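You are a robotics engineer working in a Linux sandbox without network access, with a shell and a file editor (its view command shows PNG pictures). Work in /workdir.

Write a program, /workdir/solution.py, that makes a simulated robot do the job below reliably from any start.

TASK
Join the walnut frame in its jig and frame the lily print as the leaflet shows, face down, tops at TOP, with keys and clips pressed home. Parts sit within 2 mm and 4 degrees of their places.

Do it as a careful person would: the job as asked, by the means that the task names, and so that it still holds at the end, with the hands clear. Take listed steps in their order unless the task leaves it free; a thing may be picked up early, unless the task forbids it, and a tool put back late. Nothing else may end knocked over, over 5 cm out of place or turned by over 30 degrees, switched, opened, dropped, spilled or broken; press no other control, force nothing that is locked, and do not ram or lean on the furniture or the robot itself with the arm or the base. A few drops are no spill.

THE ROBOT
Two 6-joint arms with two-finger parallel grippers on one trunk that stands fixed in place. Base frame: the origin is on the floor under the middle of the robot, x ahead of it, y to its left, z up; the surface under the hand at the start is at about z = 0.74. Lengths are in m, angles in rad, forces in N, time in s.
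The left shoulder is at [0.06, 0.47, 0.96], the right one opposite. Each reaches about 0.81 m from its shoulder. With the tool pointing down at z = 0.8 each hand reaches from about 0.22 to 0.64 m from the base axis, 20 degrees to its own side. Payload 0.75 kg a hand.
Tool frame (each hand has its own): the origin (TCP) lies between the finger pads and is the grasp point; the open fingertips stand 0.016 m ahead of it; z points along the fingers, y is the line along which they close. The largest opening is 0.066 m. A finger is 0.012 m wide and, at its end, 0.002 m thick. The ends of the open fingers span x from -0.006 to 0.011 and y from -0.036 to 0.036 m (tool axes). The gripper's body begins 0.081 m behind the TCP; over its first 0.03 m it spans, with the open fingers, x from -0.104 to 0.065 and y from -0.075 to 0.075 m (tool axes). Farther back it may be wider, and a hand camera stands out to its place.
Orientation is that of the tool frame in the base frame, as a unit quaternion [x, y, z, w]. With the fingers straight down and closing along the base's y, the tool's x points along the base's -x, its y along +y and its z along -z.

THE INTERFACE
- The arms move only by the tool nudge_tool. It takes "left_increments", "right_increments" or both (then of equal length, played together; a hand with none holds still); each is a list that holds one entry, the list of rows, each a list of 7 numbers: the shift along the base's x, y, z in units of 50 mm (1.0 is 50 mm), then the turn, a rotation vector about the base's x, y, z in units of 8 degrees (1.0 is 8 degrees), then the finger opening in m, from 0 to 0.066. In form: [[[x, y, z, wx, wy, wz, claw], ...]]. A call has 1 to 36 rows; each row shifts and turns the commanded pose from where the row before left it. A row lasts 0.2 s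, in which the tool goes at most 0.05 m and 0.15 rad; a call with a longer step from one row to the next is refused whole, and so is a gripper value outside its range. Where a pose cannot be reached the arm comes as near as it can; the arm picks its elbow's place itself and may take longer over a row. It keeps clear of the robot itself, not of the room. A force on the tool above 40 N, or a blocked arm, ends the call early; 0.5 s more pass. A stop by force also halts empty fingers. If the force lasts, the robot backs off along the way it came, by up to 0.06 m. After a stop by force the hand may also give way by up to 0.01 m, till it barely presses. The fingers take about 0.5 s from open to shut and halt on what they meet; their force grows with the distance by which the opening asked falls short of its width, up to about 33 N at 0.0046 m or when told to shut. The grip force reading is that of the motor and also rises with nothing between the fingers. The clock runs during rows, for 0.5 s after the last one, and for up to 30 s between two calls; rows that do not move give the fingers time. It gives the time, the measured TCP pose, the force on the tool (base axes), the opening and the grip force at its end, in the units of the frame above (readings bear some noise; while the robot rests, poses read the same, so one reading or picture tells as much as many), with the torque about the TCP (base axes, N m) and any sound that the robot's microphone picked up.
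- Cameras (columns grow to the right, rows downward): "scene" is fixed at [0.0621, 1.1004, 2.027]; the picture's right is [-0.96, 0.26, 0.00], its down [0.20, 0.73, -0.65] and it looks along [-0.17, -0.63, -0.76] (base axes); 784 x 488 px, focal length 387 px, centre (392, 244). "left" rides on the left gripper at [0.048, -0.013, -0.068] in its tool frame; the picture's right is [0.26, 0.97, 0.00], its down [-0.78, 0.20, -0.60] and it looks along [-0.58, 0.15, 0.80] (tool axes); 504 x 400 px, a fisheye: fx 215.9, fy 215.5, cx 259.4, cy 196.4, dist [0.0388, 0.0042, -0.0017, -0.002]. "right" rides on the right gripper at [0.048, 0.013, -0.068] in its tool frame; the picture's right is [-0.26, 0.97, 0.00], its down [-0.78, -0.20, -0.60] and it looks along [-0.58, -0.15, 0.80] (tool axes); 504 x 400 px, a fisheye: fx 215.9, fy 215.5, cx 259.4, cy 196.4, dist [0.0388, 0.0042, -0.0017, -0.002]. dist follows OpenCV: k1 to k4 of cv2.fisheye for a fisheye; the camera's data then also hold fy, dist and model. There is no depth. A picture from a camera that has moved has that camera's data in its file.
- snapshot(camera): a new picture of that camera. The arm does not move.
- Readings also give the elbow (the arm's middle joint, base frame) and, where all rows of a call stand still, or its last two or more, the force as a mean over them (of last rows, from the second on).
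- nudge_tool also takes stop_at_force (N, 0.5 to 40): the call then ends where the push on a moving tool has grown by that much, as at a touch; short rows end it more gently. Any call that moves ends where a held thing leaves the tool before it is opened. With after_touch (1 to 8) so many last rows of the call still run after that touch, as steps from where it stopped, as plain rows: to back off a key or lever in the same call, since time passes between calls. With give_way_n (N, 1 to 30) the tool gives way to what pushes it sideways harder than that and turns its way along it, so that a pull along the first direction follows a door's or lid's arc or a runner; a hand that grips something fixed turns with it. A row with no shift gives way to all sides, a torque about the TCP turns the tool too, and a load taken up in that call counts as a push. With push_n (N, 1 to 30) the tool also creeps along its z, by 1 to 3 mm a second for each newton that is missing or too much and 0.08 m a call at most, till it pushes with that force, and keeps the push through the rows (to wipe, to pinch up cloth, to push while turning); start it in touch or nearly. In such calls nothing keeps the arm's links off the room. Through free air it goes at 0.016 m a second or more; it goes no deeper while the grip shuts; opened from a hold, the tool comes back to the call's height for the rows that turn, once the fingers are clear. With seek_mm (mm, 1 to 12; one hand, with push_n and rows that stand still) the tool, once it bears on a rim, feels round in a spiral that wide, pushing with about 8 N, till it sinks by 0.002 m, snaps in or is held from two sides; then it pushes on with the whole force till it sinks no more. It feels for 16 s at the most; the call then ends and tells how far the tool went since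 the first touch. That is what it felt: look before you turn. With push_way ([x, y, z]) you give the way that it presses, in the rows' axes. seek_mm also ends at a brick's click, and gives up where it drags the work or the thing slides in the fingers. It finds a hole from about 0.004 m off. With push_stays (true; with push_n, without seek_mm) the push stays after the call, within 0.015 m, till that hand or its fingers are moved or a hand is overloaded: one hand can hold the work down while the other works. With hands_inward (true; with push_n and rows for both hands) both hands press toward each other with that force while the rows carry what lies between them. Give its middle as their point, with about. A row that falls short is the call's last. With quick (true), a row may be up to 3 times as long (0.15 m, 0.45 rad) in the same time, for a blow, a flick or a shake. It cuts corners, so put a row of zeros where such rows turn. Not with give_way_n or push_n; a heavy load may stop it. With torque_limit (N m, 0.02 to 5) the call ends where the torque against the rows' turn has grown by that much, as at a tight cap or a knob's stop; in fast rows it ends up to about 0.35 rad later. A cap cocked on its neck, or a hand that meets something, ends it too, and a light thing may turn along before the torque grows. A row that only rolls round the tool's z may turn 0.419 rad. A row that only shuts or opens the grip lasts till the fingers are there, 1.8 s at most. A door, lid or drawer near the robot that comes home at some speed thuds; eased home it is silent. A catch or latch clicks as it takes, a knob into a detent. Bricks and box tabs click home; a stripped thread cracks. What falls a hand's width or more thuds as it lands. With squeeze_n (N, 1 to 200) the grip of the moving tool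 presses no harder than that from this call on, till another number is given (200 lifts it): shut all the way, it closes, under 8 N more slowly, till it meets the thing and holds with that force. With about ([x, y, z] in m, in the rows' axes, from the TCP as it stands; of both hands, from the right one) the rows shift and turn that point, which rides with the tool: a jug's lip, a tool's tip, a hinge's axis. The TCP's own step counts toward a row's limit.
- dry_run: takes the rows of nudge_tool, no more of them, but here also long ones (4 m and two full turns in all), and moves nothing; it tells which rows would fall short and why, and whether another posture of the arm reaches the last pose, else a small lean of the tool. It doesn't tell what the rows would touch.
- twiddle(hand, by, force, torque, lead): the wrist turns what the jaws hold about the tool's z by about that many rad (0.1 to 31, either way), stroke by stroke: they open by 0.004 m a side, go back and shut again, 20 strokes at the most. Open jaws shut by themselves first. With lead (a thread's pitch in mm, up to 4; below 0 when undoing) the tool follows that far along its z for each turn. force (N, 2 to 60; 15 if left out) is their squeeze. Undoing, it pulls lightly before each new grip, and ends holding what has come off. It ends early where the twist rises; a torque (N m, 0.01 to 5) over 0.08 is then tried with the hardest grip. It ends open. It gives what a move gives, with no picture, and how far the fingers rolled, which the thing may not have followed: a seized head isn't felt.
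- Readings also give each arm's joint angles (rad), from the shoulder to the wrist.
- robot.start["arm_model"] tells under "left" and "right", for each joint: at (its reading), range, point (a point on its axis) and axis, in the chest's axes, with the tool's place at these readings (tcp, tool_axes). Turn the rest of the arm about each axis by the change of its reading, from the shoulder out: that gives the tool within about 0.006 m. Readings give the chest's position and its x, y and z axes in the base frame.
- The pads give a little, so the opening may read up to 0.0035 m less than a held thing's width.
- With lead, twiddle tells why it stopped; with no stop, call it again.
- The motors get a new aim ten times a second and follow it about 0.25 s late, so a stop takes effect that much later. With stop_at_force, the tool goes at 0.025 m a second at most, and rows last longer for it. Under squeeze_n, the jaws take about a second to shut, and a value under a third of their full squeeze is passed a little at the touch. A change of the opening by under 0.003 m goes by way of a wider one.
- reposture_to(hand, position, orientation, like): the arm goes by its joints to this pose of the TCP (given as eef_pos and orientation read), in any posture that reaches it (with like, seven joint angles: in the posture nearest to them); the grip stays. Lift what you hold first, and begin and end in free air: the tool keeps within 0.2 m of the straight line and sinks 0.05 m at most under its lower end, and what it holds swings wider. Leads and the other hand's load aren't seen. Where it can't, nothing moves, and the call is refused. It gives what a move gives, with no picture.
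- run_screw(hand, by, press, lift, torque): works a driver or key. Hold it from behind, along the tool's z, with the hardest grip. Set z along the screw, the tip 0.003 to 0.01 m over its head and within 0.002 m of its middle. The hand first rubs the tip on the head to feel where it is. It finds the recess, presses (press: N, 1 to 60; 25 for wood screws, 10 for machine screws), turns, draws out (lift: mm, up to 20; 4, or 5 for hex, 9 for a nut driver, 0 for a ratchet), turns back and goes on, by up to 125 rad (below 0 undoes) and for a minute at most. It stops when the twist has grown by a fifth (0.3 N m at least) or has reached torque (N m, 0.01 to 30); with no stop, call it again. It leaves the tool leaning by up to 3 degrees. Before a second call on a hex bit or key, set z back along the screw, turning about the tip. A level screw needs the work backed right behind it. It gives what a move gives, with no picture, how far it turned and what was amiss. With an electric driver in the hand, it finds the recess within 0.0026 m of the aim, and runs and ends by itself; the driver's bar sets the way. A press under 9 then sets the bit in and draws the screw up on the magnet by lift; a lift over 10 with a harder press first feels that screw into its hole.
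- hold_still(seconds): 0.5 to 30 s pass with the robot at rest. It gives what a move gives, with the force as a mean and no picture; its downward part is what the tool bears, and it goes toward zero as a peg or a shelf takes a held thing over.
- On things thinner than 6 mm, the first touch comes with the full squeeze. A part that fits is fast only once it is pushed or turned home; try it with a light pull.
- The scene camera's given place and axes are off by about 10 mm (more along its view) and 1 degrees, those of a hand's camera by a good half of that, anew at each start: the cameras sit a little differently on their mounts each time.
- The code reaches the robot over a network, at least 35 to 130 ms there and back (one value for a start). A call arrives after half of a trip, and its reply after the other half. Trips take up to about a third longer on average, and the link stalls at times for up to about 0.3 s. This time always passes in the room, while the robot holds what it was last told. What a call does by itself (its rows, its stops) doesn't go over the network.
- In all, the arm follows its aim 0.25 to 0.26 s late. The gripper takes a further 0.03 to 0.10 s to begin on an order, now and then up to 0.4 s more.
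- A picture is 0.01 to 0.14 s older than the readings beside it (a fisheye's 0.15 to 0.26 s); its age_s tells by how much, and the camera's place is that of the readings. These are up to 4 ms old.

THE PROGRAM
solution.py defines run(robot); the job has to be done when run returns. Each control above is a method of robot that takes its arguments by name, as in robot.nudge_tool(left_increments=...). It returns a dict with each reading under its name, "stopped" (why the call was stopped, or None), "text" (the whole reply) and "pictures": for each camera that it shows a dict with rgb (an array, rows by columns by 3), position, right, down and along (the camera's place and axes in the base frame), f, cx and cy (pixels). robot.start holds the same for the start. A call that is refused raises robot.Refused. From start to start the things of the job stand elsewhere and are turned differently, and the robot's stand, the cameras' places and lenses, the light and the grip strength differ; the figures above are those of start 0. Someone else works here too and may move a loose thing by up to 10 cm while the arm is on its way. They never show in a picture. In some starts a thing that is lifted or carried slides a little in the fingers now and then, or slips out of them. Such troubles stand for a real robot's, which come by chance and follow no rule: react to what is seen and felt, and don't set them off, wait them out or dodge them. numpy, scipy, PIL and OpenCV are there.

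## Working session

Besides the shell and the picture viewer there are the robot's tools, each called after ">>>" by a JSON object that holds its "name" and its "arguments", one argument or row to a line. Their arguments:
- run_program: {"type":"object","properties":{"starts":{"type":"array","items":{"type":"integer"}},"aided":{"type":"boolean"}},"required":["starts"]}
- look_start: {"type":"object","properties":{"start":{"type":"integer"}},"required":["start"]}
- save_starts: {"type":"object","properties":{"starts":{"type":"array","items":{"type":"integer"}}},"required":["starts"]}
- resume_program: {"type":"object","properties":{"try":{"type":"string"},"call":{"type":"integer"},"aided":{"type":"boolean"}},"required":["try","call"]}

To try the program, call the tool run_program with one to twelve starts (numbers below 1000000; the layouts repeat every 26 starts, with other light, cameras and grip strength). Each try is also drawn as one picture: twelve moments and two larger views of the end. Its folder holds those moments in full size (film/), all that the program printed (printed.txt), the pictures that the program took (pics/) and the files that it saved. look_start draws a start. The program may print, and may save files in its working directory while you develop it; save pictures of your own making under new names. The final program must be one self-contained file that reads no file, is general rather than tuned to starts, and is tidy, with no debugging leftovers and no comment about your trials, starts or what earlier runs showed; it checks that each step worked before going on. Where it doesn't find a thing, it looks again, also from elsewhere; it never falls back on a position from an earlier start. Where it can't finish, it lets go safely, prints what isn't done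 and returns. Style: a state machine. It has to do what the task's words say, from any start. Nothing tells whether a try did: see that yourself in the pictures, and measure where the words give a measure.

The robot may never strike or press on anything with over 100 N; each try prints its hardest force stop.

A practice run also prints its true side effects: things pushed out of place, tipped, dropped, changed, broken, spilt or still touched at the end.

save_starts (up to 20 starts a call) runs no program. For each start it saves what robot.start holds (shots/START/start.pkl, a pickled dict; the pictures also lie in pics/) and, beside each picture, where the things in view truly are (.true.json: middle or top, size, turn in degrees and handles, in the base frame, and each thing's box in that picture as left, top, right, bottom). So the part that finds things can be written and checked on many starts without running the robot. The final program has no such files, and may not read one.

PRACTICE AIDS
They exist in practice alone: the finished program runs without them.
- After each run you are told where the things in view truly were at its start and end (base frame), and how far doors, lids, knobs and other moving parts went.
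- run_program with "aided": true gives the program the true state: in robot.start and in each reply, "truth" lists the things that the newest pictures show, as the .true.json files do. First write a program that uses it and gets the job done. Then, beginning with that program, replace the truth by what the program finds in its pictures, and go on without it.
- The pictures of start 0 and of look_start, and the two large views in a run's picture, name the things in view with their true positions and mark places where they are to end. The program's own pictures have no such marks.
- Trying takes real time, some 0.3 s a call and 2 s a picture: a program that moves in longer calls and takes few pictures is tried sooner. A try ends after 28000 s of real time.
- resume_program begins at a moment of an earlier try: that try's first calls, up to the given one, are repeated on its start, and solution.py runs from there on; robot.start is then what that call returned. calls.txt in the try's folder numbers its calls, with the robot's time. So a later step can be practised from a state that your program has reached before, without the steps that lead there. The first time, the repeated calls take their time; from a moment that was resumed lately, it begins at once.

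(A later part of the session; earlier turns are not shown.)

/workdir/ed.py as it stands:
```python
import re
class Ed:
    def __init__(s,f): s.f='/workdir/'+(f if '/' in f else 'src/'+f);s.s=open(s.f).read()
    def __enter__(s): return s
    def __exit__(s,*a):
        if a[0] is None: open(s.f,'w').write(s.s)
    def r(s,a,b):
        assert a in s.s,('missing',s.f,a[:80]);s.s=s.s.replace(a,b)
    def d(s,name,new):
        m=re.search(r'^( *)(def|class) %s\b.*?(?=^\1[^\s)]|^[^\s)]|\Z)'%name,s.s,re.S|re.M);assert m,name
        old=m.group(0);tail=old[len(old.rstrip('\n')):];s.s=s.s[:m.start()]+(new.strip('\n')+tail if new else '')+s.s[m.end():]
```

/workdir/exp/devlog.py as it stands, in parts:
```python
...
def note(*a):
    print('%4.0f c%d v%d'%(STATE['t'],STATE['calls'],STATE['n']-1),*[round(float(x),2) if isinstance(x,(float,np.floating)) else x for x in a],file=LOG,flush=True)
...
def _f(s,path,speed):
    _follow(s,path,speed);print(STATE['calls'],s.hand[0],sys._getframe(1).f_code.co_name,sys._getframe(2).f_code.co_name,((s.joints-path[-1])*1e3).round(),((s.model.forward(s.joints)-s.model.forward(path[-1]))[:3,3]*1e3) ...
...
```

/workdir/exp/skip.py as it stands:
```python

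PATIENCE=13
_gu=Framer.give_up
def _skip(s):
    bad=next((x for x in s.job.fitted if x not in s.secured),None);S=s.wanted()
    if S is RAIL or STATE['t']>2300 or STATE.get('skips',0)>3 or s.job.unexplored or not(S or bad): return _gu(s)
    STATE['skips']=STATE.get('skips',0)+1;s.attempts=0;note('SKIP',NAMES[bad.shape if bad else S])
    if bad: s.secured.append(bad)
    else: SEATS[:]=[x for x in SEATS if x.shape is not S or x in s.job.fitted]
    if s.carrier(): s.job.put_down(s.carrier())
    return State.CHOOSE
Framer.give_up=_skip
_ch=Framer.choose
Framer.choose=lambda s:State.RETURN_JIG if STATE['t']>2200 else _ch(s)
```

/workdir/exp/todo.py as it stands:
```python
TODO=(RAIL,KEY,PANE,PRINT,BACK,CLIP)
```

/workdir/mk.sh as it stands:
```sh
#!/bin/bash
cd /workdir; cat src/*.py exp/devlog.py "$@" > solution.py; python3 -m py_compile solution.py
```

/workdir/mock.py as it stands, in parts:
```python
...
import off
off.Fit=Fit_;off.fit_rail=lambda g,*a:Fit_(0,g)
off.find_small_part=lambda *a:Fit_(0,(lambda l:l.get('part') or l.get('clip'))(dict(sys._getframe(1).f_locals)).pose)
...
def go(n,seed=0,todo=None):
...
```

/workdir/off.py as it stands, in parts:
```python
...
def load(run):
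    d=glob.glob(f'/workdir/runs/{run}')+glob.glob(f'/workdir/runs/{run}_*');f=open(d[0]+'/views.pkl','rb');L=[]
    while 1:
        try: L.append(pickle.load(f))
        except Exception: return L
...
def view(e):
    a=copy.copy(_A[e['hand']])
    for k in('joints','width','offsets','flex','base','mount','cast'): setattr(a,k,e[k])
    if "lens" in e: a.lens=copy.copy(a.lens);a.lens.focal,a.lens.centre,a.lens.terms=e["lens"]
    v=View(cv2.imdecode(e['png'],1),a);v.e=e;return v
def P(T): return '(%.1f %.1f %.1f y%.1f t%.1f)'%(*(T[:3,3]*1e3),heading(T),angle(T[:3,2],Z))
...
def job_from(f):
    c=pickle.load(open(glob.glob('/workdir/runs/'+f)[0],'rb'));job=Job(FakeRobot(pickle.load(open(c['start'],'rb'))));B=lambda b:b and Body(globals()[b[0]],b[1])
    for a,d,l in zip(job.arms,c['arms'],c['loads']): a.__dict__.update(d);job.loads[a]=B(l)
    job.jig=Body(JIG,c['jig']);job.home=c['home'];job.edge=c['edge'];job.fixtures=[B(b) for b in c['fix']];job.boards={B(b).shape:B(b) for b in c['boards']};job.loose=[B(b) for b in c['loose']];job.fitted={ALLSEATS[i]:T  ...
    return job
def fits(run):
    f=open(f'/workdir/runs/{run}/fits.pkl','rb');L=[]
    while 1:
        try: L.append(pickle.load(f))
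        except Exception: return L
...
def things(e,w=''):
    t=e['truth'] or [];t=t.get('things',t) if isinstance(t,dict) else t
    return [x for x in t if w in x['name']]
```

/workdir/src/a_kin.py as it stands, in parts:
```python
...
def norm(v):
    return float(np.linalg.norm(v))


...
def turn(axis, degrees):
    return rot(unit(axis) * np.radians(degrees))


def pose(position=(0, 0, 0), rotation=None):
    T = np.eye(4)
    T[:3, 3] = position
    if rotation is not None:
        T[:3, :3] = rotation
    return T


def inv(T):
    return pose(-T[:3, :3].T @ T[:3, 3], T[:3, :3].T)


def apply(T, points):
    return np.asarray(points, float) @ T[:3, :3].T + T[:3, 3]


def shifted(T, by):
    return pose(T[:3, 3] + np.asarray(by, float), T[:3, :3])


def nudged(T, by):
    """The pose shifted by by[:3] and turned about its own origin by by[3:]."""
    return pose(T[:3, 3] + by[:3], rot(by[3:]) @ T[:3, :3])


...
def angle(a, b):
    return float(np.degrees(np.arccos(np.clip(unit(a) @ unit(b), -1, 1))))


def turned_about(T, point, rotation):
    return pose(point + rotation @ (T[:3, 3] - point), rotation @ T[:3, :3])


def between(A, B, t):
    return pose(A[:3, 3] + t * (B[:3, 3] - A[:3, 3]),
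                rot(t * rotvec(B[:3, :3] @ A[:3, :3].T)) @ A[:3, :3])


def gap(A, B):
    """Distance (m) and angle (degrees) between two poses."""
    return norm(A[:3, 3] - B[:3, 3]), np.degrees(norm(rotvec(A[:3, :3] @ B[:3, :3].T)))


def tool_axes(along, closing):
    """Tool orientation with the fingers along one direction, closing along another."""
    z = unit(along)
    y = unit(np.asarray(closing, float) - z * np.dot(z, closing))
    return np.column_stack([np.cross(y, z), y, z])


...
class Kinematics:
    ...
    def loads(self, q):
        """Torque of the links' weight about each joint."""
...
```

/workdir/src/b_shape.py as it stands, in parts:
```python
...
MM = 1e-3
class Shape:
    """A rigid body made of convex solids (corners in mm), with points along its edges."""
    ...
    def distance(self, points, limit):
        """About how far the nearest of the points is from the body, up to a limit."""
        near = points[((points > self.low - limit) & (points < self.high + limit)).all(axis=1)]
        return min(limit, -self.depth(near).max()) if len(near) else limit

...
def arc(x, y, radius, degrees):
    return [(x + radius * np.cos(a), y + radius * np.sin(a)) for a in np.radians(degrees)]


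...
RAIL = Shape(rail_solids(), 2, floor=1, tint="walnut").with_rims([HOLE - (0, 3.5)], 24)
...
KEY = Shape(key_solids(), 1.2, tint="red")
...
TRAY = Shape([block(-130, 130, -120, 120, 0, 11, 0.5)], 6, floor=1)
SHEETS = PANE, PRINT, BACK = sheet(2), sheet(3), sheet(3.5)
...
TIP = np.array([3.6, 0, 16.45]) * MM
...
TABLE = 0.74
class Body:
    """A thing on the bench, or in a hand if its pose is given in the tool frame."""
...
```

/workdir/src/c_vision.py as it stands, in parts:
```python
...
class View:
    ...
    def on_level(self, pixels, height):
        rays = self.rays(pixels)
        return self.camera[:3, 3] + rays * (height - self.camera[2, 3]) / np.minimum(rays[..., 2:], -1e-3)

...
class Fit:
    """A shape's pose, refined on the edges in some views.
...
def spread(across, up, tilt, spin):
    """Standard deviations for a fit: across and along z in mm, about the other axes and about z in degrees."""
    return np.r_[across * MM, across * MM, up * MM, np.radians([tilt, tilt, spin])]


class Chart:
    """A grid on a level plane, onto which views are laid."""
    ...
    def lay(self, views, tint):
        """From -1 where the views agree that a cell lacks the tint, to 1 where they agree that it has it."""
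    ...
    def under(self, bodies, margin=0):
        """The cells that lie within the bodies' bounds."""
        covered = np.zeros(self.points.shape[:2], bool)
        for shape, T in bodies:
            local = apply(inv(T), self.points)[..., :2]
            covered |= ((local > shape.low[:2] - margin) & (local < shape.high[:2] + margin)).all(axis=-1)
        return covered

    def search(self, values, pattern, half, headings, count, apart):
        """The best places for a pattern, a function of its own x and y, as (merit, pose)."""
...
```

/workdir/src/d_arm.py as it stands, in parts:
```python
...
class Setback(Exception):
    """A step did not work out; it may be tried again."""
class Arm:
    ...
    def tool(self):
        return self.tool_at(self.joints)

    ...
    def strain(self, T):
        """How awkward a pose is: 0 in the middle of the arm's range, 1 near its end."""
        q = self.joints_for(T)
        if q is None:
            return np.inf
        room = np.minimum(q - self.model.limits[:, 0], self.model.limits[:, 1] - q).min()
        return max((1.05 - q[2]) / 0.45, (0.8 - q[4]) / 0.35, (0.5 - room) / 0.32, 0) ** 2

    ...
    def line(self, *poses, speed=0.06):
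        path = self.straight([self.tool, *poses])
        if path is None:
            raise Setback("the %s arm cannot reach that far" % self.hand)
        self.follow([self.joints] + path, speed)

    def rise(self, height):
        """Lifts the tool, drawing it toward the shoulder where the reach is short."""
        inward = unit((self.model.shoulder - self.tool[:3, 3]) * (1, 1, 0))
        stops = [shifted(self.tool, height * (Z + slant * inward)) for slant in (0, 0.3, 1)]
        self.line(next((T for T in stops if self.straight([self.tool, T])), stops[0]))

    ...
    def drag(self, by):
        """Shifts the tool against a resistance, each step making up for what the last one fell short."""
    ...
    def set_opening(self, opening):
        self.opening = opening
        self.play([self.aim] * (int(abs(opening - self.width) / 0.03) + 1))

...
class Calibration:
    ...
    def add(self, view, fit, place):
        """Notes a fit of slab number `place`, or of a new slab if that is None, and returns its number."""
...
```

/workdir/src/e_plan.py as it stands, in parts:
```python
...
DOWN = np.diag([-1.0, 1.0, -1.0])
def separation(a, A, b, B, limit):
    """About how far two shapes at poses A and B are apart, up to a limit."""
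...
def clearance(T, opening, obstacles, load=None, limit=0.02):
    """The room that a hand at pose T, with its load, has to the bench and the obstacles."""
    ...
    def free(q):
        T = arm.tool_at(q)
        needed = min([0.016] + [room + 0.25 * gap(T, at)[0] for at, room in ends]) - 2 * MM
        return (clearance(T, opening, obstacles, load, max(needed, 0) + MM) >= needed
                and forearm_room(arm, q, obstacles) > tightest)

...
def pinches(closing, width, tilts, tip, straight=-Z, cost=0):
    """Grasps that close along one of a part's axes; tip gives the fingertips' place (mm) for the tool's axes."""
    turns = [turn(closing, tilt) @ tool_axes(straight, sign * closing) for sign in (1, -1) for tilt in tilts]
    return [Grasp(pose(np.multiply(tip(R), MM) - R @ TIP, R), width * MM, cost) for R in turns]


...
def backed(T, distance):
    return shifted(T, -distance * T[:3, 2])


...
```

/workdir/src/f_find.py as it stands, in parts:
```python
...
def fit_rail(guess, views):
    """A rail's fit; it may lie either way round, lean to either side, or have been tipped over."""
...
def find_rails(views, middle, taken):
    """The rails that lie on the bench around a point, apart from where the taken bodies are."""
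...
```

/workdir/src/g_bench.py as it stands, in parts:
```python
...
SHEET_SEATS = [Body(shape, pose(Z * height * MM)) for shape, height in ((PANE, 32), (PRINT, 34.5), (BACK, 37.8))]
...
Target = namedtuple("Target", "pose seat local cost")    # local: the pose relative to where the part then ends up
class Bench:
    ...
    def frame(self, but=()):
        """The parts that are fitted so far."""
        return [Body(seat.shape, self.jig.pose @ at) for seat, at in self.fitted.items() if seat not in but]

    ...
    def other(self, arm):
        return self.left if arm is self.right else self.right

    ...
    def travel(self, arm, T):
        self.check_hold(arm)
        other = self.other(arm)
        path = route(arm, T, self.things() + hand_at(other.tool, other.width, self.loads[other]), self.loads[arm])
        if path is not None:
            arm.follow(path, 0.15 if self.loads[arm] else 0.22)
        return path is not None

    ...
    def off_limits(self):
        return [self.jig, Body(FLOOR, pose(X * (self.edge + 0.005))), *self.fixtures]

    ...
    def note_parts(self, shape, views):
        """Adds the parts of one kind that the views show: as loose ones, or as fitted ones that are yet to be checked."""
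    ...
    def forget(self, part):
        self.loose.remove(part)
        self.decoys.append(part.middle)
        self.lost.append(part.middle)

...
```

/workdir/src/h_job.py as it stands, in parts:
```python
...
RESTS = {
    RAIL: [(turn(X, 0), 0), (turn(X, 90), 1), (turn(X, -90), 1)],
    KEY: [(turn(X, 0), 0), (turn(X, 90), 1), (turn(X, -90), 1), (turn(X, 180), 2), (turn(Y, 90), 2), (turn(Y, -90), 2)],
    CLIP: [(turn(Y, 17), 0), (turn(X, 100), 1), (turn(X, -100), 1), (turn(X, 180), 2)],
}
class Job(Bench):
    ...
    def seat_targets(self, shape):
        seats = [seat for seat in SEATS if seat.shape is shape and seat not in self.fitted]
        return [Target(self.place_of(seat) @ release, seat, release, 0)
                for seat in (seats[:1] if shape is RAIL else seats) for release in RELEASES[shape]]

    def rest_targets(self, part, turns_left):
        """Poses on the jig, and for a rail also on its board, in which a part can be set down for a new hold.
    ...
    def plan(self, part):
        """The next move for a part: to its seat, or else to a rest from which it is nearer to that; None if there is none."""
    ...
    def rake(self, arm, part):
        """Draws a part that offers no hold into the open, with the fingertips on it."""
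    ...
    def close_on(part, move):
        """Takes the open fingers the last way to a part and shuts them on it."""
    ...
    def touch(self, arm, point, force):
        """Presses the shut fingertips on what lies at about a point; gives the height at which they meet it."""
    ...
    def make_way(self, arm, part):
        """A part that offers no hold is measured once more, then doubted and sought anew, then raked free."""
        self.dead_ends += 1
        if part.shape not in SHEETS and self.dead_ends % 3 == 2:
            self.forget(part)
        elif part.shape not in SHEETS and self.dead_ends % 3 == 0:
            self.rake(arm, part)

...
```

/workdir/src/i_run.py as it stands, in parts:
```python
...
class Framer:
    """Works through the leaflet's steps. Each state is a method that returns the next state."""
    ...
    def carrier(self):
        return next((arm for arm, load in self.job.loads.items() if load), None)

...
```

View /workdir/v/a.png

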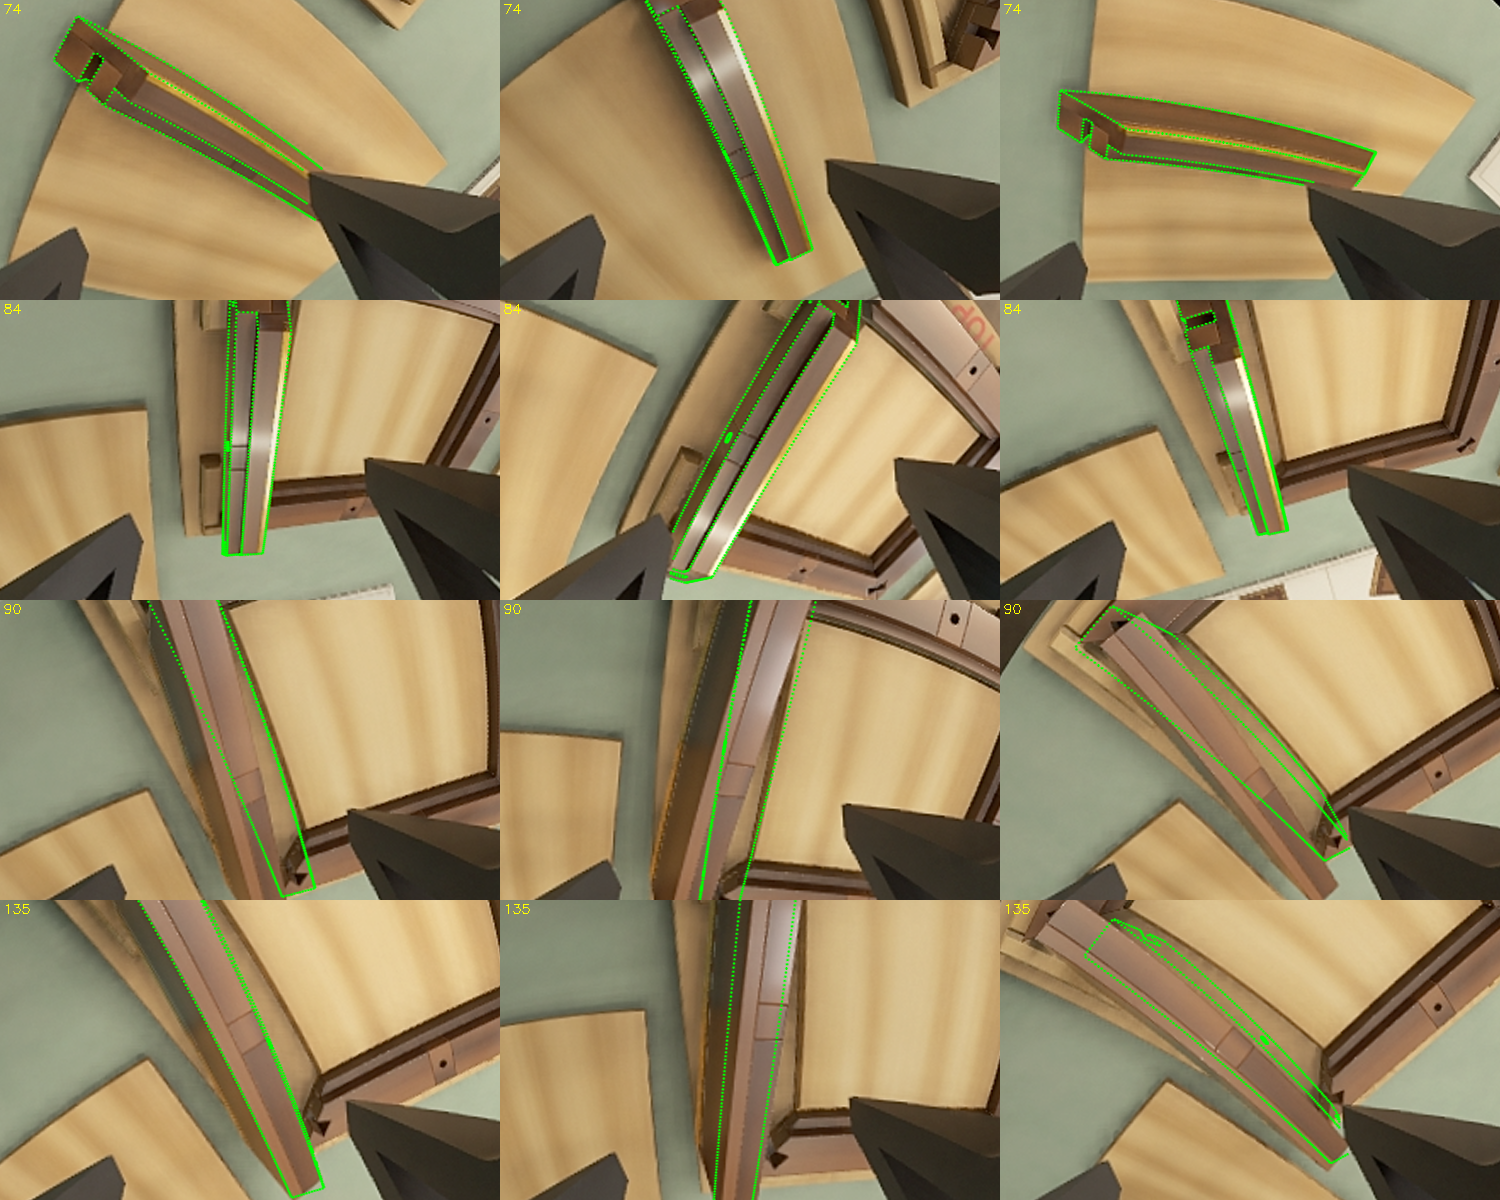

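```bash
cd /workdir; head -22 src/a_kin.py; cat > p17.py <<'E'
from ed import *
with Ed('b_shape.py') as e:
    e.r('''    @cached_property
    def surface''','''    def thinned(self, axis, every):
        """A copy that keeps only some of the points on edges along an axis, so that the other edges count for more."""
        twin, keep = copy(self), (np.abs(self.tangents @ axis) < 0.999) | (np.arange(len(self.points)) % every == 0)
        twin.points, twin.tangents, twin.faces, twin.blunt = (
            values[keep] for values in (self.points, self.tangents, self.faces, self.blunt))
        return twin

    @cached_property
    def surface''')
    e.r('''FRAME = Shape(''','''RAIL_ENDS = RAIL.thinned(X, 6)
FRAME = Shape(''')
with Ed('a_kin.py') as e:
    e.r('from enum import','from copy import copy\nfrom enum import')
with Ed('f_find.py') as e:
    e.d('fit_rail','''def fit_rail(guess, views, good, rounds):
    """A rail's fit; it may lie either way round and on any side. The search widens for as long as the fit is not good."""
    def merit(fit):
        return fit.score + 0.02 * fit.pose[2, 2] - 15 * max(TABLE - 6 * MM - apply(fit.pose, RAIL.vertices)[:, 2].min(), 0)

    def fitted(T, spin, roll, along):
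        face_down = tool_axes(T[:3, 0], np.cross(Z, T[:3, 0])) @ turn(Y, -90)
        T = pose(apply(T, RAIL.middle + along * MM * X), face_down @ turn(Z, spin) @ turn(X, roll)) @ pose(-RAIL.middle)
        T = shifted(T, Z * max(TABLE - apply(T, RAIL.vertices)[:, 2].min(), 0))
        return Fit(RAIL_ENDS, T, views, spread(10, 10, 10, 5), (8, 6, 4, 3, 2, 1.5), tint=RAIL.tint, slack=MM)

    chance = np.random.default_rng(0)
    best = max(starmap(fitted, product([guess], (0, 180), (0, -20, 20), (0, -12, 12))), key=merit)
    for _ in range(rounds):
        if best.score > good:
            break
        for spin, roll, along in product((0, 180), range(0, 360, 30), (0, -20, 20)):
            near = nudged(guess if chance.random() < 0.2 else best.pose, chance.normal(0, spread(4, 7, 1, 2)))
            best = max(best, fitted(near, spin, roll, along), key=merit)
        best = max([best, *starmap(fitted, product([best.pose], (0, 180), range(0, 360, 30), [0]))], key=merit)
    best.pose = Fit(RAIL, best.pose, views, spread(10, 10, 10, 5), (2, 1.5, 1.5), tint=RAIL.tint, slack=MM).pose
    return best
''')
E
PYTHONPATH=. python3 p17.py; cat > t97.py <<'E'
from off import *
out=[]
for d in sorted(glob.glob('runs/03[356]_start*'))[int(sys.argv[1])::2]:
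    r=d.split('/')[1];L=load(r);s=''
    for k,f in enumerate(fits(r)):
        if f['who']=='study' and f['shape']=='RAIL':
            V=[view(L[i]) for i in f['views']];t=time.time();x0=fit_rail(f['guess'],V,.6,0);x=fit_rail(f['guess'],V,.6,4);m=apply(x.pose,RAIL.middle)
            tr=min(things(V[0].e,'rail'),key=lambda y:norm(y['centre']-m),default=None)
            ok=tr and norm(tr['centre']-m)<.014 and abs(angle(x.pose[:3,2],Z)-tr['tilt'])<8
            s+=' %.2f'%x.score+('' if abs(x.score-x0.score)<.005 else '<%.2f'%x0.score)+('' if gap(x.pose,f['pose'])[0]<.002 and gap(x.pose,f['pose'])[1]<4 else '*')+('' if ok else '[f%d BAD %s %s]'%(k,P(x.pose),tr and tr['tilt']))
    print(r,s,flush=True)
E
(OMP_NUM_THREADS=1 python3 t97.py 0 > m1.txt & OMP_NUM_THREADS=1 python3 t97.py 1 > m2.txt; wait); cat m1.txt m2.txt
```

```text
from collections import Counter, namedtuple
from contextlib import suppress
from enum import Enum
from functools import cached_property, partial
from itertools import islice, product, starmap

import cv2
import numpy as np
from scipy.linalg import block_diag
from scipy.spatial import ConvexHull
from scipy.spatial.transform import Rotation

HANDS = ("left", "right")
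X, Y, Z = np.eye(3)


# ---------------------------------------------------------------- geometry

def unit(v):
    v = np.asarray(v, float)
    return v / np.maximum(np.linalg.norm(v, axis=-1, keepdims=True), 1e-12)

033_start10  0.71 0.72 0.74 0.67 0.62*
033_start15  0.64 0.59 0.63 0.64
033_start19  0.81 0.72 0.75 0.77
033_start25  0.79 0.75 0.74 0.81 0.78 0.83 0.28<0.11*[f70 BAD (481.3 -295.0 783.0 y178.8 t81.1) 0] 0.74
033_start5  0.77 0.80 0.76 0.81 0.79 0.78
033_start8  0.68 0.68 0.68 0.64*
035_start27  0.74 0.72 0.68 0.70* 0.70 0.70 0.71 0.72 0.69 0.66 0.73 0.40<0.26*[f84 BAD (506.8 -255.9 796.7 y-170.2 t91.2) 0] 0.73 0.73
035_start32  0.73 0.68 0.68 0.80 0.65 0.75 0.72
035_start37  0.81 0.74 0.73 0.75
035_start44  0.74 0.73 0.73 0.74
035_start46  0.74 0.76 0.66 0.81 0.77
035_start49  0.76 0.82 0.78 0.85
036_start26  0.79 0.72 0.72 0.76
036_start29  0.76 0.75 0.75 0.74
036_start38  0.78 0.78 0.81 0.81 0.68<0.32* 0.59<0.45*[f84 BAD (391.8 -196.2 764.2 y177.6 t111.5) 97] 0.62<0.31* 0.43<0.21*[f102 BAD (451.3 -219.5 798.1 y-169.1 t76.6) 115] 0.77<0.27* 0.44<0.29*[f118 BAD (314.7 -238.9 808.7 y-6.5 t71.5) 115] 0.73<0.30* 0.60<0.29*[f133 BAD (404.0 -234.2 751.8 y-8.2 t83.3) 115] 0.57<0.29*[f135 BAD (421.0 -211.6 770.2 y171.3 t80.4) 115]
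036_start40  0.69 0.74 0.71 0.71
036_start48  0.68 0.68 0.69 0.77 0.69<0.58 0.69
036_start58  0.85 0.77 0.78 0.78 0.77 0.87 0.82
033_start14  0.69 0.71 0.70 0.73
033_start17  0.78 0.75 0.77 0.76 0.73
033_start22  0.63 0.62 0.62 0.70 0.63 0.60
033_start4  0.80[f45 BAD (563.7 -489.5 736.9 y14.2 t2.0) 0] 0.80[f47 BAD (579.5 -383.8 748.4 y163.1 t0.6) 0] 0.74 0.77 0.40<0.19*[f67 BAD (532.9 -502.1 805.8 y11.0 t113.7) 0] 0.79[f75 BAD (614.3 -505.1 737.3 y14.4 t2.6) 0]
033_start7  0.75 0.75 0.72 0.82 0.80 0.77
033_start9  0.85 0.76 0.81 0.72
035_start28  0.70 0.70 0.76 0.75
035_start33  0.78 0.74 0.73 0.78 0.84 0.80
035_start42  0.76[f45 BAD (494.0 -404.4 748.0 y5.2 t0.3) 0] 0.77[f55 BAD (590.0 -486.1 748.1 y177.0 t0.9) 0] 0.77[f62 BAD (489.7 -344.8 747.4 y5.1 t1.0) 0] 0.78[f68 BAD (484.5 -285.0 748.7 y5.2 t0.6) 0]
035_start45  0.67 0.62 0.65 0.65
035_start47  0.77 0.77 0.75 0.79
035_start50  0.65 0.66 0.66 0.78 0.70 0.67 0.67
036_start27  0.72 0.69 0.73 0.79 0.69 0.72
036_start31  0.76 0.78 0.74 0.80 0.72 0.75
036_start39  0.78 0.77 0.77 0.77
036_start43  0.73 0.80 0.77 0.78 0.74 0.73
036_start51  0.68 0.64 0.62 0.81 0.60 0.70
036_start59  0.71 0.74 0.71 0.70 0.42<0.13*[f69 BAD (550.7 -262.3 750.2 y-179.3 t96.0) 0] 0.68
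```

```bash
cd /workdir; cat > p18.py <<'E'
from ed import *
with Ed('f_find.py') as e:
    e.d('fit_rail','''def fit_rail(guess, views, solids, rounds):
    """The fit of a rail that lies on any of its sides, on the bench or on some solid things.

    The search widens, for some rounds, as long as the fit is not good."""
    def fitted(T, spin, roll, along):
        face_down = tool_axes(T[:3, 0], np.cross(Z, T[:3, 0])) @ turn(Y, -90)
        T = pose(apply(T, RAIL.middle + along * MM * X), face_down @ turn(Z, spin) @ turn(X, roll)) @ pose(-RAIL.middle)
        T = shifted(T, Z * max(-room_under(Body(RAIL, T), solids, MM), 0))
        fit = Fit(RAIL_ENDS, T, views, spread(10, 10, 10, 5), (8, 6, 4, 3, 2, 1.5), tint=RAIL.tint, slack=MM)
        astray = abs(room_under(Body(RAIL, fit.pose), solids, 0.02) - 2 * MM) - 6 * MM
        fit.score += 0.05 * max(fit.pose[2, 2], 0) - 25 * max(astray, 0)
        return fit

    def best_of(*fits):
        return max(fits, key=lambda fit: fit.score)

    chance = np.random.default_rng(0)
    best = best_of(*starmap(fitted, product([guess], (0, 180), (0, -20, 20), (0, -12, 12))))
    for _ in range(rounds):
        if best.score > 0.64:
            break
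        for spin, roll, along in product((0, 180), range(0, 360, 30), (0, -20, 20)):
            near = nudged(guess if chance.random() < 0.3 else best.pose, chance.normal(0, spread(5, 7, 1, 2)))
            best = best_of(best, fitted(near, spin, roll, along))
        best = best_of(best, *starmap(fitted, product([best.pose], (0, 180), range(0, 360, 30), [0])))
    best.pose = Fit(RAIL, best.pose, views, spread(10, 10, 10, 5), (2, 1.5, 1.5), tint=RAIL.tint, slack=MM).pose
    return best
''')
    e.d('find_rails','''def find_rails(views, middle, taken, solids, count):
    """Up to so many rails that lie around a point, on the bench or on the solids, apart from where the taken bodies are."""
    def pattern(x, y):
        out = np.maximum(np.abs(x) - 0.095, np.abs(y) - 0.017)
        inside, around = out <= 0, np.abs(out - 0.009) < 0.005
        return inside / inside.sum() - 0.6 * around / around.sum()

    def new(point):
        return all(RAIL.distance(apply(inv(other.pose), [point]), 0.02) > 8 * MM for other in rails + taken if other.shape is RAIL)

    rails = []
    for rounds, height in ((0, 0.024), (1, 0.03), (2, 0.055)):
        chart = Chart([*middle[:2], TABLE + height], 0.42, 0.004)
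        walnut = np.maximum(chart.lay(views, RAIL.tint), 0) * ~chart.under(taken + rails, 0.012)
        found = chart.search(walnut, pattern, 0.115, np.arange(-90, 90, 3), count + 3 - len(rails) - rounds, (0.12, 0.028))
        fits = [fit_rail(T @ pose(-RAIL.middle), views, solids + rails, rounds) for merit, T in found if merit > 0.15]
        for fit in sorted(fits, key=lambda fit: -fit.score * fit.support):
            if fit.score > 0.47 and new(apply(fit.pose, RAIL.middle)):
                rails.append(Body(RAIL, fit.pose))
                if len(rails) == count:
                    return rails
    return rails
''')
with Ed('e_plan.py') as e:
    e.r('''def hand_at(''','''def room_under(body, solids, limit):
    """About how far a body is from the bench and from the solid things, up to a limit; below 0 where it is sunk in."""
    return min([limit, apply(body.pose, body.shape.vertices)[:, 2].min() - TABLE]
               + [separation(*body, *other, limit) for other in solids])


def hand_at(''')
with Ed('g_bench.py') as e:
    e.r('''        room = min([apply(part.pose, part.shape.vertices)[:, 2].min() - TABLE]
                   + [separation(*part, *body, 4 * MM) for body in self.things(part)])
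''','''        room = room_under(part, self.things(part), 4 * MM)
''')
    e.r('''        if shape is RAIL:
            middle = np.mean([view.on_level(view.lens.centre - (0, 90), TABLE) for view in views], axis=0)
            found = find_rails(views, middle, self.off_limits()[1:] + self.frame())
''','''        known = [body for body in self.frame() + self.loose if body.shape is shape]
        if shape is RAIL:
            middle = np.mean([view.on_level(view.lens.centre - (0, 90), TABLE) for view in views], axis=0)
            found = find_rails(views, middle, self.off_limits()[1:] + known, self.solids(), max(4 - len(known), 1))
''')
    e.r('''        known = [body for body in self.frame() + self.loose if body.shape is shape]
        found = [body for''','''        found = [body for''')
    e.r('''    def things(self, but=None):
        jig = [self.jig, *self.frame()] if self.jig else []
        return [body for body in jig + [*self.boards.values(), *self.loose, *self.fixtures, *self.unexplored]
                if body is not but]
''','''    def solids(self, but=None):
        jig = [self.jig, *self.frame()] if self.jig else []
        return [body for body in (*jig, *self.boards.values(), *self.loose) if body is not but]

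    def things(self, but=None):
        """All that the arms keep clear of."""
        return self.solids(but) + self.fixtures + self.unexplored
''')
    e.r('''            fit = fit_rail(part.pose, views)
            found = fit.score > 0.45
''','''            fit = fit_rail(part.pose, views, self.solids(part), 4)
            found = fit.score > 0.55
''')
E
PYTHONPATH=. python3 p18.py; cat > t98.py <<'E'
from off import *
import off
SC=[];_f=off.fit_rail
def fr(*a):
    x=_f(*a);SC.append('%d:%.2f'%(a[-1],x.score));return x
off.fit_rail=fr
if sys.argv[1]=='38':
    r='036_start38';L=load(r);job=job_from(r+'/ck_3.pkl');job.loose=[]
    for k,f in enumerate(fits(r)):
        if f['who']=='study' and k>70:
            V=[view(L[i]) for i in f['views']];t=time.time();x=fit_rail(f['guess'],V,job.solids(),4);m=apply(x.pose,RAIL.middle)
            print(k,'%.2f'%x.score,P(x.pose),(m*1e3).round(),[(np.round(np.array(x['centre'])*1e3).astype(int).tolist(),x['tilt']) for x in things(V[0].e,'rail') if x['tilt']>10],round(time.time()-t),flush=True)
    for a,b in((57,60),(89,92),(92,96),(99,102),(105,108),(108,111),(114,117),(120,123)):
        V=[view(L[i]) for i in range(a,b)];job.loose=[];SC.clear();t=time.time();job.note_parts(RAIL,V);print(a,[(P(b.pose),(b.middle*1e3).round()) for b in job.loose],*SC,round(time.time()-t),flush=True)
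else:
  for d in sorted(glob.glob('runs/03[356]_start*'))[int(sys.argv[1])::2]:
    r=d.split('/')[1];L=load(r);job=job_from(r+'/ck_0.pkl');old=[b for b in job.loose if b.shape is RAIL];job.loose=[]
    f=next(f for f in fits(r) if f['shape']=='RAIL');V=[view(L[i]) for i in f['views']];SC.clear();t=time.time();job.note_parts(RAIL,V)
    print(r,len(old),[tuple(np.round(np.multiply(min(gap(b.pose,o.pose) for o in old),(1e3,1))).astype(int).tolist()) for b in job.loose],*SC,round(time.time()-t),flush=True)
E
(OMP_NUM_THREADS=1 python3 t98.py 38 > m1.txt 2>&1 & OMP_NUM_THREADS=1 python3 t98.py 1 > m2.txt 2>&1; wait); cat m1.txt m2.txt
```

```text
74 0.68 (512.2 -346.0 767.0 y-8.2 t88.3) [ 511. -358.  767.] [([512, -354, 768], 90)] 2
84 0.67 (438.2 -205.7 787.8 y-1.5 t95.6) [ 438. -218.  787.] [([438, -215, 788], 97)] 2
90 0.79 (428.5 -235.4 786.7 y-8.5 t114.4) [ 430. -225.  782.] [([430, -221, 785], 115)] 2
102 0.49 (415.7 -193.0 770.5 y171.4 t104.1) [ 414. -204.  768.] [([430, -221, 785], 115)] 7
106 0.48 (442.8 -223.0 802.9 y171.7 t113.5) [ 445. -212.  798.] [([430, -221, 785], 115)] 7
118 0.40 (344.8 -187.8 791.6 y175.0 t108.7) [ 343. -199.  788.] [([430, -221, 785], 115)] 7
126 0.73 (427.1 -235.8 788.3 y-8.4 t115.1) [ 429. -225.  783.] [([430, -221, 785], 115)] 2
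133 0.66 (435.0 -232.8 781.7 y-8.6 t112.4) [ 437. -222.  777.] [([430, -221, 785], 115)] 2
135 0.74 (427.9 -235.1 787.1 y-8.4 t114.4) [ 430. -224.  782.] [([430, -221, 785], 115)] 2
57 [('(512.8 -347.3 766.1 y-8.9 t91.1)', array([ 511., -359.,  766.]))] 0:0.42 0:0.36 0:0.37 0:0.20 1:0.73 1:0.58 1:0.50 7
89 [('(428.0 -234.2 788.3 y-8.4 t115.6)', array([ 430., -224.,  783.]))] 0:0.46 0:0.36 0:0.24 0:0.35 1:0.79 1:0.34 1:0.42 8
92 [('(404.2 -231.1 776.1 y-5.7 t40.1)', array([ 405., -223.,  785.]))] 0:0.65 0:0.20 0:0.30 0:0.58 1
99 [('(429.8 -234.3 784.6 y-8.5 t111.0)', array([ 432., -223.,  780.]))] 0:0.32 0:0.34 0:0.23 0:0.23 1:0.58 1:0.43 1:0.30 8
105 [('(435.3 -221.0 773.5 y-5.7 t29.1)', array([ 436., -215.,  784.]))] 0:0.41 0:0.44 0:0.21 0:0.32 1:0.50 1:0.50 1:0.28 8
108 [('(675.3 214.9 754.5 y53.7 t2.0)', array([675., 215., 766.]))] 0:0.32 0:0.27 0:0.49 0:0.24 1
114 [('(427.2 -234.4 788.5 y-8.4 t115.2)', array([ 429., -224.,  783.]))] 0:0.35 0:0.48 0:0.22 0:0.33 1:0.75 1:0.44 1:0.38 8
120 [('(426.9 -235.0 788.7 y-8.4 t114.8)', array([ 429., -224.,  784.]))] 0:0.41 0:0.47 0:0.35 0:0.25 1:0.62 1:0.46 1:0.36 8
033_start14 4 [(0, 0), (0, 0), (0, 0), (0, 0)] 0:0.81 0:0.77 0:0.83 0:0.78 0:0.32 0:0.28 0:0.26 3
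033_start17 4 [(0, 0), (0, 0), (0, 1), (0, 0)] 0:0.81 0:0.82 0:0.80 0:0.81 0:0.26 0:0.31 0:0.29 3
033_start22 4 [(0, 0), (0, 0), (0, 0), (0, 0)] 0:0.72 0:0.70 0:0.74 0:0.76 0:0.30 0:0.30 0:0.27 3
033_start4 4 [(0, 0), (0, 0), (0, 0), (0, 0)] 0:0.81 0:0.86 0:0.84 0:0.82 0:0.35 0:0.33 0:0.30 3
033_start7 4 [(0, 0), (0, 0), (0, 0), (0, 0)] 0:0.74 0:0.81 0:0.77 0:0.87 0:0.37 0:0.32 0:0.30 3
033_start9 4 [(0, 0), (0, 0), (0, 0), (0, 0)] 0:0.77 0:0.84 0:0.82 0:0.86 0:0.33 0:0.31 0:0.33 3
035_start28 4 [(0, 0), (0, 0), (0, 0), (0, 0)] 0:0.84 0:0.81 0:0.77 0:0.77 0:0.33 0:0.38 0:0.32 3
035_start33 4 [(0, 0), (0, 0), (0, 0), (0, 0)] 0:0.80 0:0.82 0:0.79 0:0.87 0:0.40 0:0.33 0:0.35 3
035_start42 4 [(0, 0), (0, 0), (0, 0), (0, 0)] 0:0.81 0:0.88 0:0.84 0:0.85 0:0.36 0:0.39 0:0.31 3
035_start45 4 [(0, 0), (0, 0), (0, 0), (0, 0)] 0:0.79 0:0.73 0:0.74 0:0.78 0:0.30 0:0.26 0:0.23 3
035_start47 4 [(0, 0), (0, 0), (0, 0), (0, 0)] 0:0.82 0:0.80 0:0.85 0:0.84 0:0.34 0:0.30 0:0.39 3
035_start50 4 [(0, 0), (0, 0), (0, 0), (0, 0)] 0:0.79 0:0.76 0:0.72 0:0.66 0:0.32 0:0.37 0:0.33 3
036_start27 4 [(0, 0), (1, 0), (0, 0), (1, 2)] 0:0.76 0:0.78 0:0.70 0:0.80 0:0.37 0:0.31 0:0.31 3
036_start31 4 [(0, 0), (0, 0), (0, 0), (1, 0)] 0:0.82 0:0.82 0:0.78 0:0.85 0:0.32 0:0.39 0:0.24 3
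036_start39 4 [(0, 0), (0, 0), (0, 0), (0, 0)] 0:0.82 0:0.83 0:0.86 0:0.85 0:0.35 0:0.38 0:0.29 3
036_start43 4 [(0, 0), (0, 0), (0, 0), (0, 0)] 0:0.79 0:0.83 0:0.79 0:0.81 0:0.33 0:0.32 0:0.38 3
036_start51 4 [(0, 0), (0, 0), (0, 0), (0, 0)] 0:0.76 0:0.73 0:0.73 0:0.72 0:0.30 0:0.32 0:0.34 4
036_start59 4 [(0, 0), (0, 0), (0, 0), (0, 0)] 0:0.73 0:0.77 0:0.70 0:0.80 0:0.35 0:0.34 0:0.32 3
```

```bash
cd /workdir; cat > p19.py <<'E'
from ed import *
with Ed('f_find.py') as e:
    e.r('fit.score += 0.05 * max(fit.pose[2, 2], 0) -','fit.score += 0.05 * (fit.pose[2, 2] > 0.98) -')
    e.r('if best.score > 0.64:','if best.score > (0.64 if best.pose[2, 2] > 0.98 else 0.72):')
    e.r('fit.score > 0.47 and new','fit.score > 0.51 and new')
with Ed('e_plan.py') as e:
    e.r('''12), straight=Y)),
''','''12), straight=Y)
           + pinches(Y, 34, range(-24, 25, 6), lambda R: (0, 0, 14 - 4.85 * abs(R[2, 0])), straight=Z)),
''')
    e.r('''    return (0, 8, -8, 14, -14) if part.shape is RAIL and 8 < angle(part.pose[:3, 2], Z) < 60 else (0,)
''','''    leaning = abs(part.pose[2, :3] @ grasp.tool[:3, 1]) > 0.14
    return (0, 8, -8, 14, -14) if part.shape is RAIL and leaning else (0,)
''')
with Ed('h_job.py') as e:
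    e.r('''(turn(X, 90), 1), (turn(X, -90), 1)],
    KEY''','''(turn(X, 90), 1), (turn(X, -90), 1), (turn(X, 180), 2)],
    KEY''')
    e.r('''class Job(Bench):''','''def tipping(part, rest):
    """The pose, relative to a rest, in which a part is let go: a rail that has far to roll is stood on an edge."""
    if part.shape is not RAIL or part.pose[2, :3] @ rest[2] > 0.6:
        return pose()
    roll = turn(X, np.sign(np.cross(part.pose[2, :3], rest[2])[0]) * (42 if rest[2, 2] > 0.5 else 32))
    return turned_about(pose(), min(RAIL.vertices, key=(rest[2] @ roll).dot), roll)


class Job(Bench):''')
    e.d('rest_targets','''    def rest_targets(self, part, turns_left):
        """Poses on the jig, and for a rail also on its board, in which a part can be set down for a new hold."""
        floor = self.jig.pose @ pose(Z * (40 if SHEET_SEATS[-1] in self.fitted else 23.3) * MM)
        others = [body for body in self.frame(SHEET_SEATS) + self.loose if body is not part]
        spots = [(floor, 0, 0)]
        if part.shape is not RAIL:
            spots += [(floor, x, y) for x, y in arc(0, 0, 0.035, (90, 180, 270))]
        elif TRAY in self.boards:
            spots += product([self.boards[TRAY].pose @ pose(Z * TRAY.high[2])], (0, -0.05), (0.08, 0.04, 0, -0.04, -0.08))
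        rests = [(R, tipping(part, R)) for R, turns in RESTS[part.shape] if turns == turns_left]
        for (R, local), (floor, x, y), degrees in product(rests, spots, range(0, 360, 15)):
            T = pose(rotation=turn(Z, degrees) @ R) @ pose(-part.shape.middle)
            T = floor @ shifted(T, (x, y, -apply(T, part.shape.vertices)[:, 2].min()))
            if (all(separation(part.shape, T, *body, 0.015) >= 0.015 for body in others)
                    and separation(part.shape, T, *self.jig, MM) > -MM):
                yield Target(T @ local, None, local, 5 * np.hypot(x, y))
''')
    e.r('''        choices = [seats] + [list(self.rest_targets(load, turns)) for turns in range(3)]
''','''        hanging = Body(load.shape, pose(rotation=DOWN) @ load.pose)
        choices = [seats] + [list(self.rest_targets(hanging, turns)) for turns in range(3)]
''')
    e.r('''        arm.line(shifted(backed(arm.tool, 0.015), 0.015 * Z))
''','''        arm.line(backed(arm.tool, 0.012), shifted(backed(arm.tool, 0.015), 0.015 * Z))
''')
    e.r('''        if not max(width - 4 * MM, 0.3 * MM) < arm.width''','''        if not max(width - (4 if width < 20 * MM else 2.5) * MM, 0.3 * MM) < arm.width''')
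    e.d('rake','''    def rake(self, arm, part):
        """Draws a part that offers no hold toward the open, with the fingertips on its leading half."""
        obstacles, corners = self.things(part), apply(part.pose, part.shape.vertices)
        top = corners[corners[:, 2] > corners[:, 2].max() - 0.1 * part.shape.radius]

        def contact(by):
            return 0.6 * top.mean(axis=0) + 0.4 * max(top, key=by.dot)

        def room(by):
            fingers = min(clearance(pose(contact(by) + share * by - DOWN @ TIP, DOWN), 0, obstacles, limit=MM) for share in (0.5, 1))
            return fingers / MM + sum(max(separation(part.shape, shifted(part.pose, share * by + 3 * MM * Z), *body, 0.15), 0) ** 0.25
                                      for share in (0.5, 1) for body in obstacles)

        by = max((np.array([x, y, 0]) for x, y in arc(0, 0, 0.025, range(0, 360, 15))), key=room)
        self.touch(arm, contact(by), 2.5)
        arm.drag(by)
        arm.rise(0.03)
        part.pose = shifted(part.pose, 0.6 * by)
''')
    e.d('make_way','''    def make_way(self, arm, part):
        """A part that offers no hold is measured once more, then doubted and sought anew, then raked free."""
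        self.dead_ends += 1
        if part.shape not in SHEETS and self.dead_ends == 2:
            self.forget(part)
        elif part.shape not in SHEETS and self.dead_ends > 2:
            self.dead_ends = 0
            self.rake(arm, part)
''')
    e.r('''            move = self.plan(part)
            if not move:
''','''            move = self.plan(part) if self.dead_ends < 3 or part.shape in SHEETS or seat else None
            if not move:
''')
    e.r('''        self.close_on(part, move)
        self.loose.remove(part)
''','''        self.dead_ends += 1
        self.close_on(part, move)
        self.dead_ends = 0
        self.loose.remove(part)
''')
E
PYTHONPATH=. python3 p19.py; grep -n "dead_ends" src/*.py
```

```text
src/h_job.py:43:        self.snapped, self.board_drawn, self.dead_ends = {}, False, 0
src/h_job.py:161:        self.dead_ends += 1
src/h_job.py:163:        self.dead_ends = 0
src/h_job.py:427:        self.dead_ends += 1
src/h_job.py:428:        if part.shape not in SHEETS and self.dead_ends == 2:
src/h_job.py:430:        elif part.shape not in SHEETS and self.dead_ends > 2:
src/h_job.py:431:            self.dead_ends = 0
src/h_job.py:444:            move = self.plan(part) if self.dead_ends < 3 or part.shape in SHEETS or seat else None
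```

```bash
cd /workdir; cat > exp/drop.py <<'E'

NUM=int(os.getcwd().split('start')[-1])
if NUM>=1000:
    TODO=(RAIL,);RNG=np.random.default_rng(NUM);DROPPED=set()
    _place=Framer.place
    def _pl2(s):
        job,arm=s.job,s.carrier();n=len(job.fitted)
        if n in DROPPED or arm is not job.right: return _place(s)
        DROPPED.add(n);ld=job.loads[arm];goal=job.seat_targets(RAIL)[0].pose@inv(ld.pose)
        for k in range(200):
            T=between(arm.tool,goal,RNG.uniform(0,.6));T[2,3]=arm.tool[2,3]+RNG.uniform(0.01,.05);deg=RNG.choice([-1,1])*RNG.uniform(50,68)
            T=turned_about(T,T[:3,3],turn((T@ld.pose)[:3,0],deg))
            if arm.strain(T)<1.5 and clearance(T,.066,job.things(),ld)>.012 and job.travel(arm,T): break
        note('DROP',P(arm.tool@ld.pose),deg,k);arm.set_opening(.066);arm.line(backed(arm.tool,.04));arm.set_opening(0)
        raise Setback('test drop')
    Framer.place=_pl2
E
sed -i 's/^PATIENCE=13/PATIENCE=20/; s/2300/2600/; s/2200/2500/' exp/skip.py
./mk.sh exp/e12.py exp/skip.py exp/todo.py exp/drop.py; sed -i 's/off.fit_rail=lambda g,\*a:Fit_(0,g)/off.fit_rail=lambda g,*a:Fit_(0,g)/' mock.py; cat > t99.py <<'E'
from mock import *
import mock
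VERB[0]=0;off.PATIENCE=10
_w=mock.world
def w(n,seed):
    job=_w(n,seed);R=[b for b in job.loose if b.shape is RAIL]
    for b,roll in zip(R,(90,-90,180,128)):
        z=apply(b.pose,RAIL.vertices)[:,2].min();T=turned_about(b.pose,b.middle,turn(b.pose[:3,0],roll));b.pose=shifted(T,Z*(z-apply(T,RAIL.vertices)[:,2].min()))
    return job
mock.world=w
for a in sys.argv[1:]: go(int(a),0,(RAIL,))
E
(OMP_NUM_THREADS=1 TMO=200 python3 t99.py 0 12 > m1.txt 2>&1 & OMP_NUM_THREADS=1 TMO=200 python3 mock.py 6 25 7 > m2.txt 2>&1; wait); cat m1.txt m2.txt
```

```text
0 done 4 393s cpu 10 r.r1r.r2r.r.r2r.r0 
12 done 4 388s cpu 16 r.r0r.r1r.r.r1r.r0 
6 done 15 1254s cpu 35 r.r3r.r3r3r5r0k0k.k.k1k.k2k.k6p2p2b3c1c2c.c1c.c4 
25 done 15 1144s cpu 31 r1r4r3r0k0k.k1k.k1k.k4p2p2b3c1c1c.c7c.c3 
7 done 15 1139s cpu 29 r2r3r3r0k1k.k1k.k1k.k4p2p3b4c1c3c.c1c.c2 
```

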